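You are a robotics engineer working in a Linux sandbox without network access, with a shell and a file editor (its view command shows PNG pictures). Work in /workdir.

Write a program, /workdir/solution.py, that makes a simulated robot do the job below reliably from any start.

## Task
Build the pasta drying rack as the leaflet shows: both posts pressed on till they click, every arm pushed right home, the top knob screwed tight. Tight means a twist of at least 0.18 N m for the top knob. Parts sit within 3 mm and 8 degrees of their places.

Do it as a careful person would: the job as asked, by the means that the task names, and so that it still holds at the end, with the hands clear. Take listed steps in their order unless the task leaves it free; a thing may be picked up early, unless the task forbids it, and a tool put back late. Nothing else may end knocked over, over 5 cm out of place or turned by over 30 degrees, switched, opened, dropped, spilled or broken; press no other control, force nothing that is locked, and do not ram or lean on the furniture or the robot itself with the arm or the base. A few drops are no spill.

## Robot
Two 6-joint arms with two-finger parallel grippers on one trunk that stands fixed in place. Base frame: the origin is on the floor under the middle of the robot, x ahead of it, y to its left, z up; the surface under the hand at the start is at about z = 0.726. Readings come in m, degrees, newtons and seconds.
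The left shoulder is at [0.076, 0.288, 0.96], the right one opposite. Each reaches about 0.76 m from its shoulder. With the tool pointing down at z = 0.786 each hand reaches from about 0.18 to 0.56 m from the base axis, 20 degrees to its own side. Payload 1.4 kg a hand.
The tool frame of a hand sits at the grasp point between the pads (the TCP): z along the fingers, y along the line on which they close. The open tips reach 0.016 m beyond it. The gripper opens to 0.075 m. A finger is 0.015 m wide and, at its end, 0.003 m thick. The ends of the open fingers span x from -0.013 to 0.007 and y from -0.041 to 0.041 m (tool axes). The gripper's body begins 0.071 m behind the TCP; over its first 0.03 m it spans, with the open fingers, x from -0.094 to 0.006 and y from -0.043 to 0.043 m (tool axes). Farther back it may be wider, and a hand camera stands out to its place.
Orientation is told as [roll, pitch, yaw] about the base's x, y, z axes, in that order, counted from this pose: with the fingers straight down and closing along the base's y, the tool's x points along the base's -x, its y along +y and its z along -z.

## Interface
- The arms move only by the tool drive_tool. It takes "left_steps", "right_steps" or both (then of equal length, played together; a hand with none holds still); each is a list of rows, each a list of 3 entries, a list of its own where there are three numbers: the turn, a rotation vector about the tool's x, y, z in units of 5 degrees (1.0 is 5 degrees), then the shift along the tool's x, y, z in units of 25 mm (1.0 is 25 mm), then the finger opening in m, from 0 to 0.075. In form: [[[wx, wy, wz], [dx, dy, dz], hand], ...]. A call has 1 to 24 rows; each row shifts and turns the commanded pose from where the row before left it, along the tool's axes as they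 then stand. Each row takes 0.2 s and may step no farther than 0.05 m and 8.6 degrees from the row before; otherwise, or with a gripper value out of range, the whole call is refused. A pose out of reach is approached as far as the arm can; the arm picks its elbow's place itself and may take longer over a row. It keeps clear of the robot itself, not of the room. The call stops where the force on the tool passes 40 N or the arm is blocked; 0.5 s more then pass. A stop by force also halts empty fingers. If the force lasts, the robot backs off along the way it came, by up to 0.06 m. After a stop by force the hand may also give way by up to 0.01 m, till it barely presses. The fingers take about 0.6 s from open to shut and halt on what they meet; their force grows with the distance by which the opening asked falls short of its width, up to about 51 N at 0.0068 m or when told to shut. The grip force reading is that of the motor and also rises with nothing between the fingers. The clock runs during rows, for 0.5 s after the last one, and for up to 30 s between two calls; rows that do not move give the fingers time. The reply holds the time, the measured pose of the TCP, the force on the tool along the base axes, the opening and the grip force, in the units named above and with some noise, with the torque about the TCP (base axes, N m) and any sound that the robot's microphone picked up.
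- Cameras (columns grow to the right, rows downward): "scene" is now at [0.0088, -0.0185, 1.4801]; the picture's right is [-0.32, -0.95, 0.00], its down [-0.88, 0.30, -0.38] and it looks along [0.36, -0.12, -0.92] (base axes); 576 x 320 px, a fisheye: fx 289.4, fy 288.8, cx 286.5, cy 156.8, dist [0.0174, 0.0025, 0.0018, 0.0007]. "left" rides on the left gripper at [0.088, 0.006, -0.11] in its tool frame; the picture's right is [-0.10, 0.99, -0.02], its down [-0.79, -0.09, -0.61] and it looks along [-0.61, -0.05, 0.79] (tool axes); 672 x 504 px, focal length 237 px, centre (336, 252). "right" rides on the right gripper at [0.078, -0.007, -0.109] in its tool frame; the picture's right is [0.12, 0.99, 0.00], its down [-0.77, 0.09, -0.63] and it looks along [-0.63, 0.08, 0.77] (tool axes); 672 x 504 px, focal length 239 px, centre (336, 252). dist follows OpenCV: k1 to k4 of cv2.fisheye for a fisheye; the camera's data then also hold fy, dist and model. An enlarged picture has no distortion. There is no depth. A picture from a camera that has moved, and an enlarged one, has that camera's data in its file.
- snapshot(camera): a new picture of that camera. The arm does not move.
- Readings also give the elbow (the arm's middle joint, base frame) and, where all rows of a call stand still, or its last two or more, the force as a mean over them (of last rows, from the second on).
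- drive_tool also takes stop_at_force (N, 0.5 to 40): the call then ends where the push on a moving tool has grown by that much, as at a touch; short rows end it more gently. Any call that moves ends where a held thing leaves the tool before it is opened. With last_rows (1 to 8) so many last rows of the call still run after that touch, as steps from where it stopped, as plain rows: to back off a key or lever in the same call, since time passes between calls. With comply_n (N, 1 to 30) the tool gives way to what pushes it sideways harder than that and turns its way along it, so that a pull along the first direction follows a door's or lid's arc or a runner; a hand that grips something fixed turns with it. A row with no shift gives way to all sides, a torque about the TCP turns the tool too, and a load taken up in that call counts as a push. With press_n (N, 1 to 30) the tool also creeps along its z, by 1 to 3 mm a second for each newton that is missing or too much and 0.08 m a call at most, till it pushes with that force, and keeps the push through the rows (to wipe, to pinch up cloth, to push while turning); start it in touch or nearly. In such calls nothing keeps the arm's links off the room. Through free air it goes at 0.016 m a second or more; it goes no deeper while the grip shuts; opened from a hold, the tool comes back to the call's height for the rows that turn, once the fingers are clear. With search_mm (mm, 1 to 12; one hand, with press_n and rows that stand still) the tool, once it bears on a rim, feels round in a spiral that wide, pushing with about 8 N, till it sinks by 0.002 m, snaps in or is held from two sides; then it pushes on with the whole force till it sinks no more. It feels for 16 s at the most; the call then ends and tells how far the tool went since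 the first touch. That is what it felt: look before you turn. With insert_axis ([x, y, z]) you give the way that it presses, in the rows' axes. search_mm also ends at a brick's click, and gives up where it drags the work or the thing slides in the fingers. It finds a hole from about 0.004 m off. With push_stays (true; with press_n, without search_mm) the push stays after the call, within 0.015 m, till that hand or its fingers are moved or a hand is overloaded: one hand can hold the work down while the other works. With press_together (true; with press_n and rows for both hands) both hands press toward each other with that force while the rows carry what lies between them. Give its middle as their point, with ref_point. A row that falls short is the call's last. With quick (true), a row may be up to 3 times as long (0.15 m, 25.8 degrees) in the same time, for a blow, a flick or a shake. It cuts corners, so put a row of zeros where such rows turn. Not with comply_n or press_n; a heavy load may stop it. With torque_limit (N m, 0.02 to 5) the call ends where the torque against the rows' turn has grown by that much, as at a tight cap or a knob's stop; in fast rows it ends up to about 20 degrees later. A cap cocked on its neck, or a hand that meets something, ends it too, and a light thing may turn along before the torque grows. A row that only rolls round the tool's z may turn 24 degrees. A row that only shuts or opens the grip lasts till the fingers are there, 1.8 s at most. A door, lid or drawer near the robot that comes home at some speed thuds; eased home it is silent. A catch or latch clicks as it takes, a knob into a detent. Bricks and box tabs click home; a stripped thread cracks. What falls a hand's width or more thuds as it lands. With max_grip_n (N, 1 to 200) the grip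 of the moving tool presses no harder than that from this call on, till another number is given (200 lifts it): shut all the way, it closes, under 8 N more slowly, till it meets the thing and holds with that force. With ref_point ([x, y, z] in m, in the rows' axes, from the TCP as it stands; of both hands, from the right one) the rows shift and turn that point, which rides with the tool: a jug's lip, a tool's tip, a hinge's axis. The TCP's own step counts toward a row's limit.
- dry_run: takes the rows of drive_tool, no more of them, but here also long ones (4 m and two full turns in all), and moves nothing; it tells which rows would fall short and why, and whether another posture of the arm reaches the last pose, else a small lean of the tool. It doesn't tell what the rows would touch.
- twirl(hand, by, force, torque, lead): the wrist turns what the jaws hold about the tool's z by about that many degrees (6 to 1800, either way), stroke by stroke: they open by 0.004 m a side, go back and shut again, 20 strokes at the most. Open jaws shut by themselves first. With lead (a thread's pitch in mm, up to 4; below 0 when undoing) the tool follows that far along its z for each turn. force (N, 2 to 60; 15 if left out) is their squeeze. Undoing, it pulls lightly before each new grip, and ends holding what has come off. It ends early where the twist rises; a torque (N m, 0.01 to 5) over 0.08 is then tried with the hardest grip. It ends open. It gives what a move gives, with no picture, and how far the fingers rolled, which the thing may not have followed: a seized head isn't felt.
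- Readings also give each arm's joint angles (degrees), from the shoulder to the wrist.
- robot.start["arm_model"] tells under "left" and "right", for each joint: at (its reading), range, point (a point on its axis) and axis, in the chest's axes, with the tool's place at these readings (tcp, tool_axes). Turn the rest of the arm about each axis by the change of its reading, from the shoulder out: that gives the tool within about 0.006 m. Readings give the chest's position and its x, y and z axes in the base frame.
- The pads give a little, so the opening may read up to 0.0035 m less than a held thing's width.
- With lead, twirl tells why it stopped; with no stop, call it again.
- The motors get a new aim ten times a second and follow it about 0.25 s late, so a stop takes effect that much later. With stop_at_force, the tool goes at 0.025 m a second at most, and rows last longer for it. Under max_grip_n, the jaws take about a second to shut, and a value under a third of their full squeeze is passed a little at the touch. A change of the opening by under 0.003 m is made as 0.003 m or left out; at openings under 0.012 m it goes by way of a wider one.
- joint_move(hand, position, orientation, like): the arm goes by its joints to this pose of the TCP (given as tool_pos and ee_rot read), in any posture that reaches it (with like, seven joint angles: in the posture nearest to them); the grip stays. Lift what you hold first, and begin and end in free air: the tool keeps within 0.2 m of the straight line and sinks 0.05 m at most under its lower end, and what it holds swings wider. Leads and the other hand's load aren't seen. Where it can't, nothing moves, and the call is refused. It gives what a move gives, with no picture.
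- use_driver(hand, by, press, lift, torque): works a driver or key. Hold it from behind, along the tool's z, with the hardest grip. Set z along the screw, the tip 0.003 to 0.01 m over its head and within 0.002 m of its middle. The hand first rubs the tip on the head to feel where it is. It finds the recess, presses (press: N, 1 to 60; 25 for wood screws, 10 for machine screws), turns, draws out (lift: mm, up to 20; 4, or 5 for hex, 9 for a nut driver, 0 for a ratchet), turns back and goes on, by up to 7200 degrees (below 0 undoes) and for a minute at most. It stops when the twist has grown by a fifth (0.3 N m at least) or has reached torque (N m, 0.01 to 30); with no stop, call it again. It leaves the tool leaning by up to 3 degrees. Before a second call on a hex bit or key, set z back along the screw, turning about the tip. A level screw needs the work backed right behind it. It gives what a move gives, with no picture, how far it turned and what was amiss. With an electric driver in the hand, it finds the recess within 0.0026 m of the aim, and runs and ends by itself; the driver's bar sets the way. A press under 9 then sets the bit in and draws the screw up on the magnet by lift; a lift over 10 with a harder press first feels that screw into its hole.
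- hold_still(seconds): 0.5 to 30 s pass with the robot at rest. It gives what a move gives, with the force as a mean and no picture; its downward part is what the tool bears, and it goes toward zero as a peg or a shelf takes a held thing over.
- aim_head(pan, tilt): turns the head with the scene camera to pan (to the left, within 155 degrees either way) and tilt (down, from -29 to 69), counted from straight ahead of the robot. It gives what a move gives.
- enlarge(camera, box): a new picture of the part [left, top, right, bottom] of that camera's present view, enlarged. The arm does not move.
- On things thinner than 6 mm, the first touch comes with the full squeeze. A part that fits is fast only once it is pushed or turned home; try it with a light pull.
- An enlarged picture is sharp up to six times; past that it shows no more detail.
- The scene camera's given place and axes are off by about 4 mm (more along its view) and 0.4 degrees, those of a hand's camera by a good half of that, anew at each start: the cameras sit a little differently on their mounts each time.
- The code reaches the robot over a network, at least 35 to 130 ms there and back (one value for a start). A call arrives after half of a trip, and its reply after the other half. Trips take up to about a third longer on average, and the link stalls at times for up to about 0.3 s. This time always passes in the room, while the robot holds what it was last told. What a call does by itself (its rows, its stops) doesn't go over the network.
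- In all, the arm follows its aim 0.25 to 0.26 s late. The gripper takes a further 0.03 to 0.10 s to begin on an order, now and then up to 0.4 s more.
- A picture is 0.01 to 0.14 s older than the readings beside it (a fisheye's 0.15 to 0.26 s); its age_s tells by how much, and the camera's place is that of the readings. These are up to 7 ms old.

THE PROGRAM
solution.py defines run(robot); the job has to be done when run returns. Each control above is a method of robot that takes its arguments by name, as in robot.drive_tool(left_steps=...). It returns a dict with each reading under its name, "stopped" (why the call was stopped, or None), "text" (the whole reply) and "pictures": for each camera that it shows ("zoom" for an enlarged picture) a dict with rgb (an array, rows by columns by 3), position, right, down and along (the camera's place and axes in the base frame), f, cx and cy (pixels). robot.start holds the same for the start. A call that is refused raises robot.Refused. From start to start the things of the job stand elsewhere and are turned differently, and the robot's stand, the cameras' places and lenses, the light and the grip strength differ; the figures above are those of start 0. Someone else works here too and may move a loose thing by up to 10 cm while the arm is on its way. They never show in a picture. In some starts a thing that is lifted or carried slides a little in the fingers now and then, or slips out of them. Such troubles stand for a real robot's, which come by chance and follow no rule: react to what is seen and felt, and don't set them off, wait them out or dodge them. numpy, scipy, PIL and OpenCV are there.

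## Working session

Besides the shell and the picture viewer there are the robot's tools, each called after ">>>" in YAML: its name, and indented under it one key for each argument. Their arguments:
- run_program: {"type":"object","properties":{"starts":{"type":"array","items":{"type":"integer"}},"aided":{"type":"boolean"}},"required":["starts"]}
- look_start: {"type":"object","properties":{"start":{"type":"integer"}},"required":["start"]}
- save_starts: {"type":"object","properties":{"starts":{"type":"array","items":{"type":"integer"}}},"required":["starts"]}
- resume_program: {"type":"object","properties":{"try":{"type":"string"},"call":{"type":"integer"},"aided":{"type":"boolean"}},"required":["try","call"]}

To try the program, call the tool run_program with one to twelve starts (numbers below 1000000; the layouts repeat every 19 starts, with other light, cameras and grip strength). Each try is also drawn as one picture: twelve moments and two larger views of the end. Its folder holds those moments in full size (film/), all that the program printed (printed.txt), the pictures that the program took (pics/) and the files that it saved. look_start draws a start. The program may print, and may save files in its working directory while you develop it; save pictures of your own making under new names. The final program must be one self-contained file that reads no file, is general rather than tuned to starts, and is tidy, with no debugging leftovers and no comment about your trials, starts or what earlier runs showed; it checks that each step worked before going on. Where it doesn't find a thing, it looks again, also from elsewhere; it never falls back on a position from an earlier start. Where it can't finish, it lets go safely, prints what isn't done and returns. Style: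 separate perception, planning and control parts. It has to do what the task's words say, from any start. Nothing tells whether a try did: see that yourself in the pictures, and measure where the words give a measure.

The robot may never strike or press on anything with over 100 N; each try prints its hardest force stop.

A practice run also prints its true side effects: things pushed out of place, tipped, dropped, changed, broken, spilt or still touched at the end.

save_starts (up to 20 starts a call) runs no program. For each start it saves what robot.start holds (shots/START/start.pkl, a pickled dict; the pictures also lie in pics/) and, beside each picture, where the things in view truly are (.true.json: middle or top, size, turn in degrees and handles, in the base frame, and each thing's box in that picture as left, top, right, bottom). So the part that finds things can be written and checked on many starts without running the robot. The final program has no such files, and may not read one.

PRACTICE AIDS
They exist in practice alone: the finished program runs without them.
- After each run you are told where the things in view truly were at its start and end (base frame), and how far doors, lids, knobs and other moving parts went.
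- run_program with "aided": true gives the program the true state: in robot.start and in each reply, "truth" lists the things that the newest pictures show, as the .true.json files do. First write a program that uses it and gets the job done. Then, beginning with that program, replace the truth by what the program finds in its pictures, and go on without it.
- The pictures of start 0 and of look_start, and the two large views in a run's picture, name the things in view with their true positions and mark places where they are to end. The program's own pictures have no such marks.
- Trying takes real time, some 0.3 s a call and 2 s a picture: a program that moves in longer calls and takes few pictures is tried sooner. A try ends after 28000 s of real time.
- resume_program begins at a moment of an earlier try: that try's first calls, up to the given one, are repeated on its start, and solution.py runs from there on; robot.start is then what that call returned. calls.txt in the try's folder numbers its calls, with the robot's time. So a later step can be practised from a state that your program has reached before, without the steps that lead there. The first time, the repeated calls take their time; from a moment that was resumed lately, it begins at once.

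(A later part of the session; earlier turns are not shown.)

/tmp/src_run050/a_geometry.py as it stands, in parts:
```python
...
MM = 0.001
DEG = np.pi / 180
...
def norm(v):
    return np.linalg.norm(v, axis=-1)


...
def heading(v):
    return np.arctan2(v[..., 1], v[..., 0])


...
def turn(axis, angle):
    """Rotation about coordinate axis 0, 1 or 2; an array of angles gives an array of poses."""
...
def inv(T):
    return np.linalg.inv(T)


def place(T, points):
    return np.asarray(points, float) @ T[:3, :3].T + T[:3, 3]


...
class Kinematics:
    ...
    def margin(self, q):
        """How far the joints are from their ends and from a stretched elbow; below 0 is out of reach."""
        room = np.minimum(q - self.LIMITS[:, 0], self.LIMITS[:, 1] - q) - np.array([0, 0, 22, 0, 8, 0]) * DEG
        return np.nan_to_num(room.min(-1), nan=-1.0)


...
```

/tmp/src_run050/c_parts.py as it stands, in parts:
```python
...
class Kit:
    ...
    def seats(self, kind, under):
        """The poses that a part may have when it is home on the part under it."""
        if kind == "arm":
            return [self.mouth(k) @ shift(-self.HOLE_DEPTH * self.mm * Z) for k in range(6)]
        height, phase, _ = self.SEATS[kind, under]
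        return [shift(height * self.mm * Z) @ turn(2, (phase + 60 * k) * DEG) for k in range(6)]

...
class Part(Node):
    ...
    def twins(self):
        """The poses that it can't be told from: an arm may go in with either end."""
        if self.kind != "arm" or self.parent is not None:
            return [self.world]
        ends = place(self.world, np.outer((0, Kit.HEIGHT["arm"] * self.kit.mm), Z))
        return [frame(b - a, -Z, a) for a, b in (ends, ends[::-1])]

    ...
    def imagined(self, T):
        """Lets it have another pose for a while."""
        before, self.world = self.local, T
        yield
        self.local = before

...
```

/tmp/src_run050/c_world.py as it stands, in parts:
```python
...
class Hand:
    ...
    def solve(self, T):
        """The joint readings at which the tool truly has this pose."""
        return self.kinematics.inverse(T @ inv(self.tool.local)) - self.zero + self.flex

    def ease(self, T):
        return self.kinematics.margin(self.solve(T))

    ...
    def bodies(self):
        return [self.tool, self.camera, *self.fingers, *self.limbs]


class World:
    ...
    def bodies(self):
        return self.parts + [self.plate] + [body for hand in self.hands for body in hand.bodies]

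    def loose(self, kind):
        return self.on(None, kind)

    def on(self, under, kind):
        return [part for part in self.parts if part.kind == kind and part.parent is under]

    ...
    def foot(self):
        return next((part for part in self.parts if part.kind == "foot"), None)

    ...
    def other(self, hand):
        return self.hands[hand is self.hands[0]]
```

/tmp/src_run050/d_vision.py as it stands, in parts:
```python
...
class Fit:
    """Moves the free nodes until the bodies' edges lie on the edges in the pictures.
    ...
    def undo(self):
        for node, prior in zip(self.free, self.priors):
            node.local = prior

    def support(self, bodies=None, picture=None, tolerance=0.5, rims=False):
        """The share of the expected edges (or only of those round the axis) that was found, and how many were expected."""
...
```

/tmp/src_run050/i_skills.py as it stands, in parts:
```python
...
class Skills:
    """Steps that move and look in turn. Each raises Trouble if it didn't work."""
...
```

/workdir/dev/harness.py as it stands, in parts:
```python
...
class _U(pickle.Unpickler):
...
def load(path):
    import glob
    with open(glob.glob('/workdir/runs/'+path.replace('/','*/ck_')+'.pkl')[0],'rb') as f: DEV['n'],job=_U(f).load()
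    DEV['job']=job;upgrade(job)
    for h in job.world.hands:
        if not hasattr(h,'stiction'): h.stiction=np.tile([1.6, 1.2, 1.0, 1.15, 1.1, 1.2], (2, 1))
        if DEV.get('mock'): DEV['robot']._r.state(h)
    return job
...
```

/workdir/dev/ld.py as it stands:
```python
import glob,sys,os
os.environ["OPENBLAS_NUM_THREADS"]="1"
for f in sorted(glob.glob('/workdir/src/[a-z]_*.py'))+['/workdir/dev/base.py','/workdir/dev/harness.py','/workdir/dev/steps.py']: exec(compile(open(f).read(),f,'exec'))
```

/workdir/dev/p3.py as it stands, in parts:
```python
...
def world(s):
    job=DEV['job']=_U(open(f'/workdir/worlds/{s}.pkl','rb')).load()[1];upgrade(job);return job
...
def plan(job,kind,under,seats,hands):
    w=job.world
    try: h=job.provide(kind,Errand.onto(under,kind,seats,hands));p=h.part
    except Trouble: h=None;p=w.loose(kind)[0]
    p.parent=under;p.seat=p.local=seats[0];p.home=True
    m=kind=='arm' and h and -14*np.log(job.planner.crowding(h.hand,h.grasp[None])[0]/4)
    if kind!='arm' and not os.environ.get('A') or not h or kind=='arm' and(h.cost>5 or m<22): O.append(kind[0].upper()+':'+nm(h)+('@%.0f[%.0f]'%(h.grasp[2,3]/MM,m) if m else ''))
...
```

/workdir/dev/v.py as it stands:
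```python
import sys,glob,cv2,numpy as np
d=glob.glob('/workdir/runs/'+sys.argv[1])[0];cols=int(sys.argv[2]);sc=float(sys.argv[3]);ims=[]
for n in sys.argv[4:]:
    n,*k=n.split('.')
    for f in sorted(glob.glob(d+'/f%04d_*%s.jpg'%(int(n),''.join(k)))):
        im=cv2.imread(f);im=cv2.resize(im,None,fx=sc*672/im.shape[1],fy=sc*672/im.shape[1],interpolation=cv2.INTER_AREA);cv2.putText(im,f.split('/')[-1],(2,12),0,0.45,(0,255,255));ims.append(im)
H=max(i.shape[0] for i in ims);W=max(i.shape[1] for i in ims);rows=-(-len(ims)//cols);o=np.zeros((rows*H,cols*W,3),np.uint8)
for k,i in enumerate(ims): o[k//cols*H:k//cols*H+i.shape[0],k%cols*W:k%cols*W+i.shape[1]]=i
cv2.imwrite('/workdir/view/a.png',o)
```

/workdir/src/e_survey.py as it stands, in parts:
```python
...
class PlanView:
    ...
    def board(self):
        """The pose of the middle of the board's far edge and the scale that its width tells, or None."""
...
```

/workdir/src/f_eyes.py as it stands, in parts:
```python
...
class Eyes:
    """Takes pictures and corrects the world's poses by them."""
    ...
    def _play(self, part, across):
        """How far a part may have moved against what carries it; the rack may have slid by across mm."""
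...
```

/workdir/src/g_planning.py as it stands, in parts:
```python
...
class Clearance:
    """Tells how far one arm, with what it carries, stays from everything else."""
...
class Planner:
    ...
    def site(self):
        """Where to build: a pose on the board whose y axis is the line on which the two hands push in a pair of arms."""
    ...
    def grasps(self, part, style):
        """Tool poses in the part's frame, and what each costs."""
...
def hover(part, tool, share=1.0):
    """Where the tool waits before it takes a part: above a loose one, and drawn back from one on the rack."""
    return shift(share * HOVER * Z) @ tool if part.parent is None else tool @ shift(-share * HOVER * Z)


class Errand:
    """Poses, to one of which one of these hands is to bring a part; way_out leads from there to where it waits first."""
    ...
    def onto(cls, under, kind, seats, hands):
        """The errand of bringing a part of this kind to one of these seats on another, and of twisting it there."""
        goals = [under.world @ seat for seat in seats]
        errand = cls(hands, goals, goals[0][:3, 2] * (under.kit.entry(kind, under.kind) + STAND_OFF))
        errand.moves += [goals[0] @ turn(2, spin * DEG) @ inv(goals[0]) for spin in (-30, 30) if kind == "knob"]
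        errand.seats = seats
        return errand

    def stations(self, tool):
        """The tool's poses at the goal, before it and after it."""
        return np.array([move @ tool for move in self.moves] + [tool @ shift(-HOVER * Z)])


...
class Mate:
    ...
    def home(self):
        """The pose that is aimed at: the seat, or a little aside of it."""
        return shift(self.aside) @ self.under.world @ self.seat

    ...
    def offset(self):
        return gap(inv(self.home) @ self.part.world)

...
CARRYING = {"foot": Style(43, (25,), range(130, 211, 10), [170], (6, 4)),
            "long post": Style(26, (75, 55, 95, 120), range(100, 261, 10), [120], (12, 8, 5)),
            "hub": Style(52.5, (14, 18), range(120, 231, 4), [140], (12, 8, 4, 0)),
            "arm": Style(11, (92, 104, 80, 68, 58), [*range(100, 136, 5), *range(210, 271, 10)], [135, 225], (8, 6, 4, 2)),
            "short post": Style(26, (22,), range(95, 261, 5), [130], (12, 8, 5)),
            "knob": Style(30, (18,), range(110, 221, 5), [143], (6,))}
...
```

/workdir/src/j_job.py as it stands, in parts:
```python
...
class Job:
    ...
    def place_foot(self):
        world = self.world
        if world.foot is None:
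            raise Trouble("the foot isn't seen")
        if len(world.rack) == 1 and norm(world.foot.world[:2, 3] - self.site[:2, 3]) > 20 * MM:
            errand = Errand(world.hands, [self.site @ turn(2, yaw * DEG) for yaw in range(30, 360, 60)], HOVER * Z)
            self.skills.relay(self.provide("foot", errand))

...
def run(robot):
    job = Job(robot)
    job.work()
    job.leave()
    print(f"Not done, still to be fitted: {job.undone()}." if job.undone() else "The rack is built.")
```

View /workdir/view/a.png

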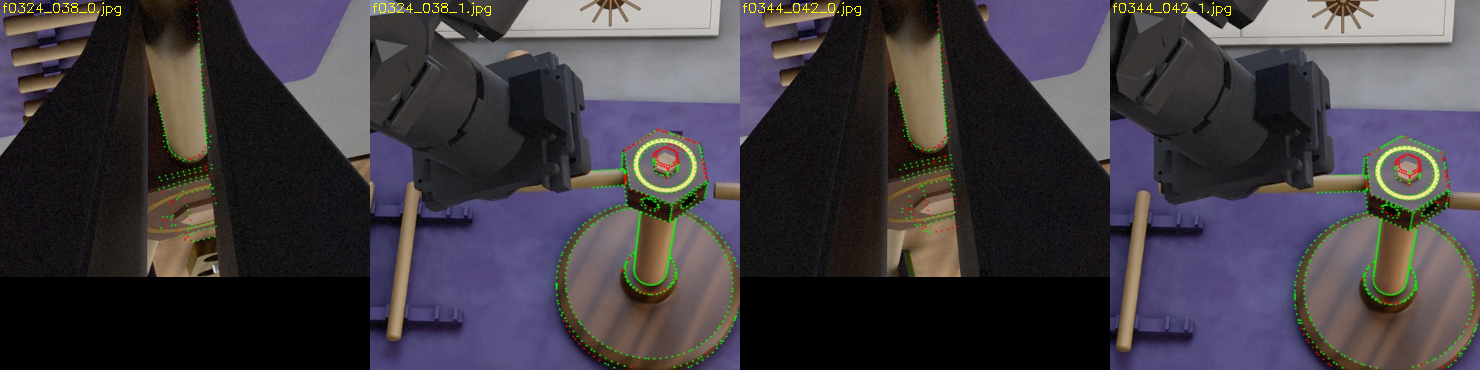

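```bash
cd /workdir && dev/lg 050_start200 | awk -F'[# ]' '$2>=209 && $2<=255' | cut -c1-150; python dev/v.py 050_start200 4 0.55 209 217 222 231; sed -n 1,170p src/c_parts.py | grep -n -A12 "def entry"
```

```text
#209 look 0.88(117)/0.94(572) 0.97(54)/0.95(36) [0. -0.1 17.3 -0.6 -0.2 0.3] doubt 0.25 [356.9 -36. 750.9]
#210 creep [-0.6 1.8 15.7 0.3 0.2 0.2]
#211 creep [0.3 -0.4 15.2 0.1 0.4 0.1]
#212 creep [0.3 -0.1 13.6 -0.1 0.1 -0.1]
#213 lean 0.0 True [0.7 2. 10.9 -0.1 -0.2 0.2] [-2.97 3.37 -1.73]
#214 lean 0.75 True [0.1 1. 8.6 0.1 -0. 0.1] [-2.65 4. -1.01]
#215 lean 0 True [0.2 0.1 9.9 -0.1 -0. 0.1] [-2.66 1.8 -1.12]
#217 look 0.88(110)/0.94(577) 0.99(40)/1.00(24) [2. -0.1 12.3 1.6 0. 0. ] doubt 1.61 [357.3 -36.2 751. ]
#218 lean 0.0 True [1.7 1. 10.9 0.1 -0.1 0.1] [5.37 -1.56 1.26]
#219 lean 0.75 True [1.9 1.9 8.8 -0.1 -0.1 0.4] [-3.19 4.6 -1.72]
#220 lean 0 True [2. 1.1 10.5 -0.2 -0.3 0.7] [-4.5 2.94 -2.62]
#222 look 0.89(113)/0.93(575) 0.99(43)/1.00(25) [2.5 -0.1 14.1 1.9 -0.4 0.1] doubt 1.57 [356.8 -38. 751. ]
#231 look 0.65(112)/0.91(584) 0.87(52)/0.92(30) [0.6 -0. 14.6 0.8 0.6 0.2] doubt 0.41 [357.5 -33.3 751.1]
#232 creep [0.1 -0.8 11.2 0.3 0.5 -0. ]
#233 lean 0.0 True [1.1 1.2 10.1 -0.4 -0.4 0.3] [-3.13 3.59 -2.47]
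#234 lean 0 True [1.4 -0.2 11.8 -0.4 -0.4 0.3] [-4.46 2.63 -2.28]
#236 look 0.77(113)/0.93(576) 0.92(52)/0.91(33) [0.5 0. 15.8 1.5 0.3 0.3] doubt 0.37 [358.3 -37. 751.1]
#237 lean 0.0 True [1.8 1.5 14.1 0.2 -0.4 0.3] [4.52 -1.45 1.57]
#238 lean 0.75 True [1. 2.2 11.4 0.2 -0.2 0.2] [-2.29 3.79 -2.21]
#239 lean 1.5 True [-3. 0.2 4.6 0.5 0.5 -0.6] [-4.33 4.79 -1.52]
#240 lean 0 True [-0.7 0.8 4.7 0.1 -0.1 -0.5] [0.63 0.65 2.36]
#242 look 0.79(109)/0.93(573) 0.92(53)/0.96(28) [0.3 0.2 14.5 1.2 0.5 -0.5] doubt 0.31 [358.8 -47.1 751.2]
#245 look 0.69(110)/0.92(575) 0.92(51)/0.92(31) [-0.8 -0.1 15.8 1.3 0.7 0.6] doubt 0.38 [357.6 -44.9 751.2]
#246 creep [-0.4 0.8 11.3 0.3 -0.2 0.2]
#247 lean 0.0 True [-0.4 1.5 9.9 0.1 -0.2 0.2] [-2.09 3.97 0.87]
#248 lean 0 True [-0.5 0.4 10.8 -0. -0.1 0.2] [-1.43 1.57 0.72]
#250 look 0.73(110)/0.92(575) 0.94(50)/0.95(22) [0.2 -0.3 14.8 1. 0.4 0.3] doubt 0.41 [358.7 -47.6 751.2]
#251 lean 0.0 True [-0.2 0.4 12.4 0.2 -0. 0.2] [2.82 -0.13 1.66]
#252 lean 0.75 True [-0.2 0.1 8.6 0.2 0. -0. ] [-3.49 4.89 -1.02]
#253 lean 0 True [-0.4 -0. 8.8 0.2 0. 0. ] [0.08 0.58 0.2 ]
#255 look 0.77(110)/0.93(573) 0.97(44)/0.94(17) [0.8 -0.3 14.3 0.9 -0.1 0. ] doubt 0.83 [359.6 -53.2 751.2]
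98:    def entry(self, kind, under):
99-        """How far a part goes along its axis from its first touch until it is home."""
100-        return self.mm * (self.HOLE_DEPTH if kind == "arm" else self.SEATS[kind, under][2])
101-
102-    def mouth(self, k):
103-        """The mouth of a hub's k-th hole, with z pointing out along the hole."""
104-        at = np.array([self.HUB_FLAT, 0, self.HOLE_HEIGHT]) * self.mm
105-        return turn(2, k * np.pi / 3) @ shift(at) @ turn(1, np.pi / 2 - self.HOLE_SLOPE)
106-
107-
108-class Part(Node):
109-    """A part of the kit. Its parent is None while it lies loose, else the hand or the part that carries it."""
110-
```

View /workdir/view/a.png

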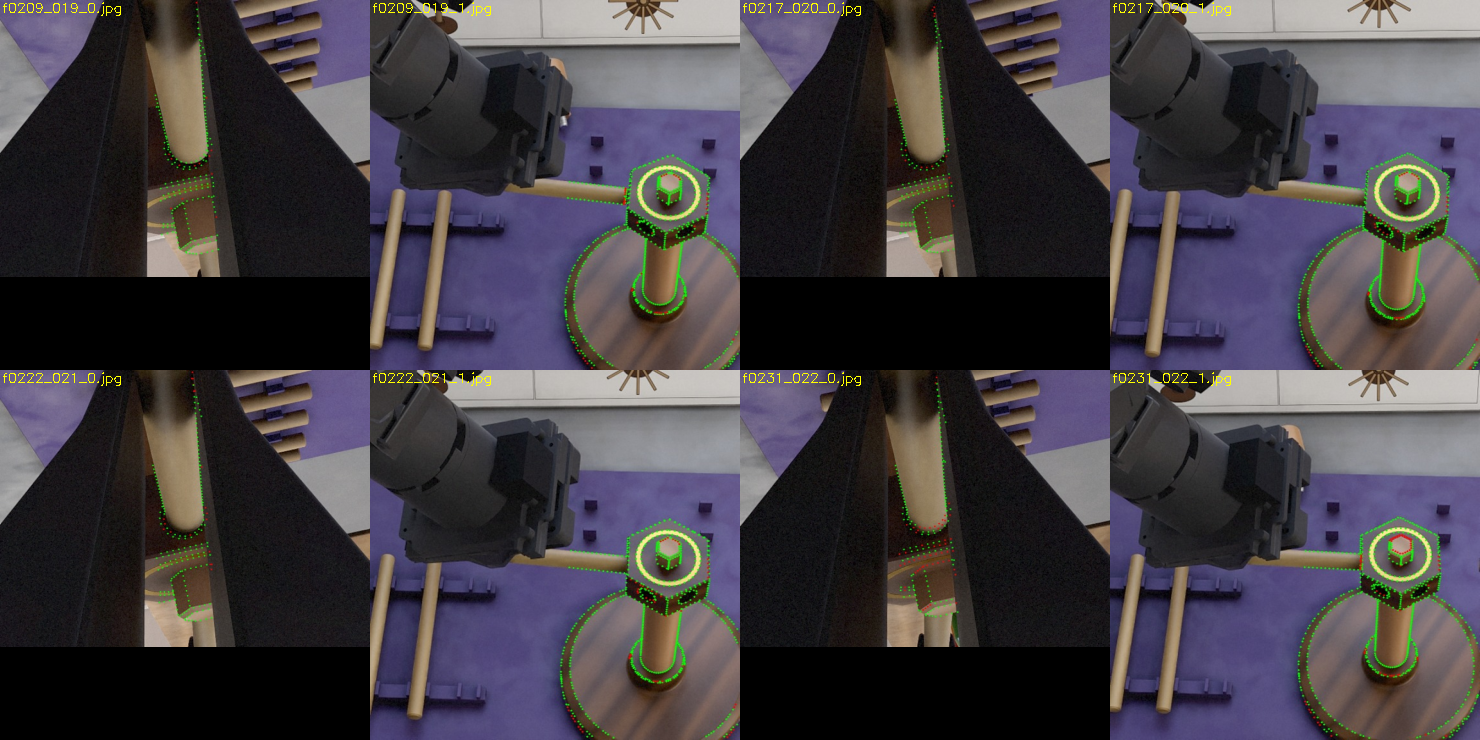

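```bash
cd /workdir && cat > dev/w7.py <<'EOF'
exec(open('dev/ld.py').read())
R=[]
for d in sorted(glob.glob('runs/%s*'%sys.argv[1])):
    L=[l for l in open(d+'/dev.txt') if ' tap ' not in l]
    looks={int(b.split()[0][1:]) for a,b in zip(L,L[1:]) if ' look ' in b and ' lean 0 ' in a}
    for f in sorted(glob.glob(d+'/k*.pkl')):
        n=int(f.split('/k')[-1][:4])
        if n not in looks: continue
        fit,w=_U(open(f,'rb')).load()
        h=[h for h in w.hands if h.camera is fit.pictures[0].camera][0];p=h.held;G=inv(p.local);m=h.mate
        if p.kind!='arm': continue
        old=m.offset;fit.undo();prior=m.offset;foot=w.foot.middle;out=[]
        e=Eyes.__new__(Eyes);e.world=w
        for k in (0.15,0.04):
            free={h.tool:k*e.PLAY,**{q:e._play(q,3) for q in w.rack}}
            if k>0.1: free[p]=0.1*e._play(p,3)
            F=Fit(fit.pictures,w.rack+[p],free,w.bodies()).run();out+=[m.offset[0]/MM,(m.entry-m.height)/MM,F.support(w.rack,fit.pictures[0])[0]];slide=-(w.foot.middle-foot)@m.home[:3,2];F.undo()
        R.append((int(d[-3:]),n,np.arctan2(-G[2,0],G[2,2])/DEG%360,(m.entry-prior[2]-slide)/MM,old[0]/MM,(m.entry-old[2])/MM,*out))
R=np.array(R);np.set_printoptions(precision=1,threshold=100000)
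print('run n tilt kin | oldx oldd | x d sup | x d sup')
print(R[(R[:,[3,5,7,10]].min(1)<4)])
ok=R[:,3]>4;print(R[ok].mean(0)[3:].round(2).tolist(),R[ok].std(0)[3:].round(2).tolist(),ok.sum())
EOF
time python dev/w7.py 050
```

```text
run n tilt kin | oldx oldd | x d sup | x d sup
[[ 190.   671.   250.     4.     0.9    5.     0.7    4.4    0.9    0.7    4.1    0.9]
 [ 192.   209.   230.2    4.2    0.1    3.3    0.1    4.     0.8   -0.     4.2    0.8]
 [ 192.   329.   230.2    3.     1.     3.8    0.9    3.2    0.9    0.7    3.     0.9]
 [ 192.   407.   110.1    2.6    0.8    3.2    0.8    3.2    1.     0.6    3.2    1. ]
 [ 192.   431.   229.9    3.8    0.4    3.6    0.1    3.8    0.9    0.     3.9    0.9]
 [ 192.   884.   230.1    3.     0.8    4.5    0.8    3.8    0.9    0.8    3.4    0.9]
 [ 193.   246.   114.9    3.1    0.9    3.4    0.7    3.4    0.9    0.6    3.4    0.9]
 [ 193.   337.   114.6    2.2    1.7    1.5    1.6    1.5    0.9    1.5    1.6    0.9]
 [ 193.   343.   114.7    2.2    0.9    3.1    0.8    3.1    0.9    0.8    3.     0.9]
 [ 193.   656.   239.9    3.2    0.5    4.3    0.6    3.9    0.9    0.5    3.7    0.9]
 [ 193.   670.   114.7    1.5    0.7    1.7    0.4    1.8    0.9    0.3    1.8    0.9]
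 [ 193.   780.   119.1    1.3    1.5    1.     1.2    0.8    0.9    1.1    0.7    0.9]
 [ 193.   786.   119.3    1.1    1.7    1.     1.5    1.     0.9    1.5    1.     0.9]
 [ 193.   797.   119.5    4.2    0.8    3.9    0.8    3.9    0.9    0.8    3.9    0.9]
 [ 194.   281.   249.5    3.4    0.5    2.9   -0.     3.1    0.8   -0.1    3.2    0.8]
 [ 194.   285.   249.1    3.6    1.4    4.2    0.7    3.2    0.8    0.6    3.3    0.8]
 [ 194.   710.   114.2    0.6    0.3    1.2   -0.1    1.2    1.    -0.4    1.2    1. ]
 [ 194.   910.   240.4    4.6    1.3    2.1    0.6    3.5    0.8    0.7    4.     0.8]
 [ 195.   230.   229.8    4.4    0.7    3.     0.8    3.8    0.9    0.1    4.2    0.9]
 [ 195.   848.   230.3    2.     0.4    3.     0.4    2.5    0.9    0.5    2.2    0.9]
 [ 195.   852.   230.2    3.2    0.6    3.1    0.6    3.3    0.9    0.5    3.4    0.9]
 [ 198.   235.   259.8    2.9   -0.     2.1    0.3    2.3    0.9    0.2    2.4    0.9]
 [ 198.   240.   259.5    2.9    0.7    2.7    0.4    2.7    0.9    0.4    2.8    0.9]
 [ 198.   254.   259.8    3.7    0.2    2.7    0.6    2.9    0.9    0.6    3.     0.9]
 [ 198.   276.   239.4    3.9    0.8    3.7    0.7    3.8    0.9    0.6    3.8    0.9]
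 [ 198.   404.   115.9    2.9    0.7    3.5    0.8    3.4    1.     0.8    3.4    1. ]
 [ 198.   510.   115.9    3.9    1.1    4.5    1.2    4.5    1.     1.1    4.4    1. ]
 [ 198.   547.   259.7    0.4   -2.3    1.3   -1.1    0.6    0.5   -0.8    0.4    0.5]
 [ 198.   553.   259.7    0.9   -2.1    2.9   -0.8    1.7    0.5    0.2    1.1    0.5]
 [ 198.   623.   244.7    1.7   -0.1    1.5    0.     1.4    0.9    0.4    1.4    0.9]
 [ 198.   809.   116.6    4.4    0.6    4.     0.7    4.     1.     0.9    4.     1. ]
 [ 198.   900.   116.1    3.6    0.7    4.     0.7    4.     1.     0.5    4.     1. ]
 [ 198.  1002.   115.8    4.1    0.8    3.3    0.8    3.3    1.     1.     3.4    1. ]
 [ 199.   391.   240.3    3.9    0.8    3.9    0.7    3.9    0.9    0.7    3.9    0.9]
 [ 199.   865.   239.7    3.3    0.7    4.     0.7    3.9    1.     0.6    3.8    0.9]
 [ 199.   885.   221.1    3.3    0.5    3.1    0.6    3.3    0.9    0.6    3.3    0.9]
 [ 199.   889.   221.1    3.4    0.4    2.7    0.4    3.1    0.9    0.5    3.3    0.9]
 [ 199.   911.   221.1    3.     1.4    2.     1.4    2.4    0.9    1.6    2.6    0.9]
 [ 200.   217.   239.4    5.2    2.     3.     1.3    4.4    0.9    1.     4.8    0.9]
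 [ 200.   222.   239.1    3.     2.5    1.2    2.3    2.8    0.9    2.1    2.9    0.9]
 [ 200.   236.   239.6   -0.2    0.5   -0.5    0.7    0.7    0.8    2.3   -0.4    0.8]
 [ 200.   242.   239.9    0.6    0.3    0.8    0.4    0.1    0.8    0.6    0.7    0.8]
 [ 200.   250.   240.2    1.8    0.2    0.5    0.4    0.6    0.7    0.4    1.1    0.7]
 [ 200.   255.   240.1    0.9    0.8    1.     0.4    0.6    0.8    0.3    0.8    0.8]
 [ 200.   274.   240.    -0.6    0.9    0.1    0.9   -0.2    0.7    0.8   -0.8    0.7]
 [ 200.   280.   240.1    0.8    0.8   -0.1    1.     0.1    0.8    0.9    0.4    0.8]
 [ 200.   301.   240.3    0.8    0.     1.2    0.1    1.     0.8   -0.2    0.9    0.8]
 [ 200.   307.   240.3    1.7   -0.4    1.6    0.2    1.5    0.7    0.2    1.7    0.7]
 [ 200.   344.   240.6   -0.5    1.4   -0.2    2.8   -0.3    0.6    4.1   -0.2    0.7]
 [ 200.   630.   249.4    4.     1.     3.4    0.8    3.9    0.9    0.8    4.     0.9]
 [ 200.   845.   240.4    5.1    1.1    3.7    0.8    4.7    0.9    0.7    4.8    0.8]
 [ 200.  1052.   250.     3.4    1.3    3.5    1.2    3.5    0.8    1.1    3.5    0.8]
 [ 206.   323.   260.1    4.7   -0.5    3.4   -0.     4.     0.9    0.1    4.3    0.9]
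 [ 208.   444.   239.6    2.7    1.1    3.2    1.     2.8    0.9    0.9    2.7    0.9]
 [ 208.   641.   240.2    5.6    0.5    3.7    0.7    5.     0.9    0.9    5.2    0.9]]
[5.24, 0.83, 4.96, 0.78, 5.02, 0.91, 0.77, 5.06, 0.9] [0.79, 0.76, 0.89, 0.59, 0.72, 0.07, 0.58, 0.72, 0.07] 97
real	1m37.412s
user	1m37.070s
sys	0m0.404s
```

```bash
cd /workdir && cat > dev/q1.py <<'EOF'
exec(open('dev/p3.py').read().split("if __name__")[0])
Skills.relay=relay
job=world(6);w=job.world;P=job.planner;job.site=P.site();job.place_foot()
def stack(kind,under):
    plan(job,kind,under,w.kit.seats(kind,under.kind),w.hands);return w.on(under,kind)[0]
post=stack('long post',w.foot);hub=stack('hub',post)
w.foot.world=w.foot.world@turn(2,heading(job.site[:3,1])-heading(hub.world[:3,0]))
print(job.site[:3,3],heading(job.site[:3,0])/DEG,w.board.world[:3,3],heading(w.board.world[:3,0])/DEG)
h=w.hands[0];e=Errand.onto(hub,'arm',[w.kit.seats('arm','hub')[0]@turn(2,s*DEG) for s in (0,-10,10)],[h])
parts=sorted([p for p in w.loose('arm') if place(inv(job.site),p.middle)[1]>0],key=lambda p:norm(p.middle-job.site[:3,3]))
for p in parts[:2]:
  for twin in p.twins():
    with p.imagined(twin):
        G,c=P.grasps(p,CARRYING['arm']);taking=np.array([hover(p,p.world@G,s) for s in (0,.3,1)]);first=h.ease(taking).min(0)
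        second=h.kinematics.margin(h.solve(e.stations(np.array(e.goals)[:,None]@G))).min(0).max(0)
        C=Clearance(w,h,0.02,w.other(h).bodies,np.zeros((0,4)))
        print(p.middle,p.world[:3,2])
        for t in sorted(set(round(tilt(g)) for g in G)):
            i=[k for k in range(len(G)) if round(tilt(G[k]))==t];ok=[k for k in i if first[k]>2*DEG];ok2=[k for k in ok if second[k]>4*DEG]
            if ok: print(t,len(i),len(ok),len(ok2),[(round(G[k][2,3]/MM),round(C(h.solve(taking[:,k]),0.01).min()/MM),round(second[k]/DEG)) for k in ok2][:8])
EOF
python dev/q1.py
```

```text
[ 0.298 -0.073  0.73 ] -10.0 [ 0.308 -0.072  0.73 ] 3.4920924028208673
[0.275 0.083 0.745] [ 0.998  0.057 -0.024]
100 100 100 0 []
105 100 93 12 [(112, -8, 4), (112, -12, 6), (112, -12, 5), (112, -12, 4), (112, -12, 6), (112, -10, 5), (113, -11, 4), (113, -12, 6)]
110 100 85 33 [(100, -10, 6), (100, -15, 4), (100, -11, 5), (100, -15, 6), (101, -10, 6), (101, -15, 4), (101, -11, 5), (101, -16, 5)]
115 100 80 52 [(100, -16, 7), (100, -21, 7), (100, -12, 6), (100, -21, 7), (101, -14, 7), (101, -21, 7), (101, -12, 7), (101, -19, 7)]
120 100 75 56 [(101, -20, 9), (101, -21, 9), (101, -16, 8), (101, -20, 8), (102, -20, 10), (102, -21, 9), (102, -17, 8), (102, -18, 8)]
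125 100 67 59 [(102, -24, 11), (102, -19, 11), (102, -16, 9), (103, -22, 11), (103, -20, 11), (103, -16, 9), (104, -20, 12), (104, -21, 11)]
130 100 54 50 [(102, -25, 12), (102, -19, 12), (102, -19, 10), (104, -25, 12), (104, -19, 12), (104, -19, 11), (105, -25, 12), (105, -19, 13)]
135 100 36 36 [(103, -29, 13), (103, -20, 14), (104, -28, 13), (104, -19, 14), (106, -27, 13), (107, -26, 14), (115, -30, 16), (90, -29, 11)]
260 100 4 0 []
270 100 12 0 []
[0.275 0.083 0.745] [-0.998 -0.057  0.024]
100 100 40 0 []
105 100 48 8 [(112, -52, 4), (112, -43, 6), (112, -42, 4), (112, -42, 6), (113, -42, 4), (113, -42, 6), (113, -42, 4), (113, -42, 6)]
110 100 54 24 [(100, -57, 6), (100, -51, 4), (100, -50, 5), (101, -56, 6), (101, -50, 4), (101, -50, 5), (101, -55, 6), (101, -48, 4)]
115 100 57 40 [(100, -63, 7), (100, -64, 7), (100, -57, 6), (101, -62, 7), (101, -62, 7), (101, -55, 7), (102, -61, 7), (102, -61, 7)]
120 100 60 48 [(101, -62, 9), (101, -63, 9), (101, -62, 8), (102, -61, 10), (102, -61, 9), (102, -60, 8), (103, -60, 10), (103, -59, 9)]
125 100 60 56 [(102, -57, 11), (102, -54, 11), (102, -51, 9), (103, -57, 11), (103, -54, 11), (103, -50, 9), (104, -55, 12), (104, -54, 11)]
130 100 60 56 [(102, -47, 12), (102, -45, 12), (102, -43, 10), (104, -46, 12), (104, -44, 12), (104, -43, 11), (105, -44, 12), (105, -44, 13)]
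135 100 60 60 [(103, -38, 13), (103, -35, 14), (103, -34, 12), (104, -36, 13), (104, -34, 14), (104, -34, 12), (106, -34, 13), (106, -32, 14)]
210 100 49 49 [(104, -54, 25), (104, -61, 17), (104, -56, 26), (106, -52, 25), (106, -60, 17), (106, -55, 26), (108, -50, 25), (108, -58, 17)]
220 100 60 60 [(103, -56, 36), (103, -61, 20), (103, -58, 34), (105, -54, 36), (105, -61, 20), (105, -56, 34), (106, -53, 36), (106, -61, 20)]
230 100 60 60 [(102, -35, 33), (102, -36, 24), (102, -33, 38), (104, -35, 33), (104, -36, 24), (104, -34, 38), (105, -35, 34), (105, -36, 24)]
240 100 64 64 [(101, -25, 38), (101, -30, 28), (101, -29, 33), (102, -23, 37), (102, -30, 28), (102, -27, 33), (103, -21, 37), (103, -30, 28)]
250 100 80 80 [(100, -22, 31), (100, -20, 13), (100, -31, 33), (100, -22, 37), (101, -24, 31), (101, -22, 13), (101, -31, 34), (101, -21, 36)]
260 100 93 66 [(99, -36, 23), (99, -32, 5), (99, -38, 34), (99, -36, 35), (99, -36, 23), (99, -32, 4), (99, -38, 34), (99, -37, 35)]
270 100 100 60 [(97, -27, 14), (97, -27, 36), (97, -27, 30), (97, -26, 14), (97, -28, 35), (97, -27, 30), (97, -25, 13), (97, -28, 35)]
[0.272 0.124 0.745] [ 0.998  0.055 -0.005]
100 100 100 0 []
105 100 100 12 [(112, -10, 4), (112, -6, 6), (112, -11, 5), (112, -7, 4), (112, -4, 6), (112, -11, 5), (113, -5, 4), (113, -3, 6)]
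110 100 100 33 [(100, -7, 6), (100, -5, 4), (100, -1, 5), (100, -11, 6), (101, -6, 6), (101, -4, 4), (101, 0, 5), (101, -11, 5)]
115 100 92 53 [(100, -9, 7), (100, -6, 7), (100, -3, 6), (100, -11, 7), (101, -8, 7), (101, -5, 7), (101, -3, 7), (101, -11, 7)]
120 100 85 62 [(101, -11, 9), (101, -8, 9), (101, -5, 8), (101, -9, 8), (102, -10, 10), (102, -7, 9), (102, -3, 8), (102, -11, 8)]
125 100 76 68 [(102, -11, 11), (102, -10, 11), (102, -7, 9), (102, -10, 9), (103, -11, 11), (103, -9, 11), (103, -5, 9), (103, -9, 9)]
130 100 69 61 [(102, -18, 12), (102, -11, 12), (102, -9, 10), (104, -17, 12), (104, -11, 12), (104, -8, 11), (105, -15, 12), (105, -10, 13)]
135 100 51 50 [(103, -27, 13), (103, -18, 14), (104, -26, 13), (104, -16, 14), (106, -24, 13), (106, -15, 14), (107, -23, 14), (107, -14, 14)]
270 100 4 0 []
[0.272 0.124 0.745] [-0.998 -0.055  0.005]
100 100 28 0 []
105 100 32 4 [(112, -57, 4), (112, -48, 4), (113, -48, 4), (113, -48, 4)]
110 100 34 16 [(100, -61, 6), (100, -55, 4), (101, -62, 6), (101, -54, 4), (101, -62, 6), (101, -52, 4), (102, -61, 6), (102, -51, 4)]
115 100 36 28 [(100, -61, 7), (100, -63, 7), (101, -62, 7), (101, -62, 7), (102, -62, 7), (102, -64, 7), (103, -61, 7), (103, -64, 7)]
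120 100 40 36 [(101, -63, 9), (101, -60, 9), (102, -62, 10), (102, -60, 9), (103, -60, 10), (103, -59, 9), (104, -59, 10), (104, -57, 9)]
125 100 40 40 [(102, -52, 11), (102, -50, 11), (103, -50, 11), (103, -49, 11), (104, -50, 12), (104, -49, 11), (105, -50, 12), (105, -49, 11)]
130 100 40 40 [(102, -41, 12), (102, -40, 12), (104, -42, 12), (104, -40, 12), (105, -41, 12), (105, -40, 13), (106, -39, 12), (106, -40, 13)]
135 100 40 40 [(103, -35, 13), (103, -32, 14), (104, -33, 13), (104, -30, 14), (106, -31, 13), (106, -29, 14), (107, -30, 14), (107, -29, 14)]
210 100 40 40 [(104, -57, 17), (104, -56, 26), (106, -57, 17), (106, -54, 26), (108, -55, 17), (108, -53, 26), (109, -53, 17), (109, -51, 26)]
220 100 40 40 [(103, -58, 20), (103, -60, 34), (105, -60, 20), (105, -58, 34), (106, -61, 20), (106, -57, 34), (108, -61, 20), (108, -55, 34)]
230 100 40 40 [(102, -42, 24), (102, -41, 38), (104, -42, 24), (104, -42, 38), (105, -42, 24), (105, -41, 37), (106, -42, 24), (106, -41, 37)]
240 100 52 52 [(101, -31, 28), (101, -27, 33), (102, -33, 28), (102, -25, 33), (103, -33, 28), (103, -24, 33), (104, -32, 29), (104, -24, 34)]
250 100 64 64 [(100, -21, 31), (100, -28, 33), (100, -21, 37), (101, -23, 31), (101, -26, 34), (101, -20, 36), (101, -25, 30), (101, -24, 34)]
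260 100 88 66 [(99, -31, 23), (99, -29, 5), (99, -28, 34), (99, -29, 35), (99, -32, 23), (99, -29, 4), (99, -27, 34), (99, -30, 35)]
270 100 100 60 [(97, -33, 14), (97, -29, 36), (97, -29, 30), (97, -32, 14), (97, -30, 35), (97, -30, 30), (97, -31, 13), (97, -29, 35)]
```

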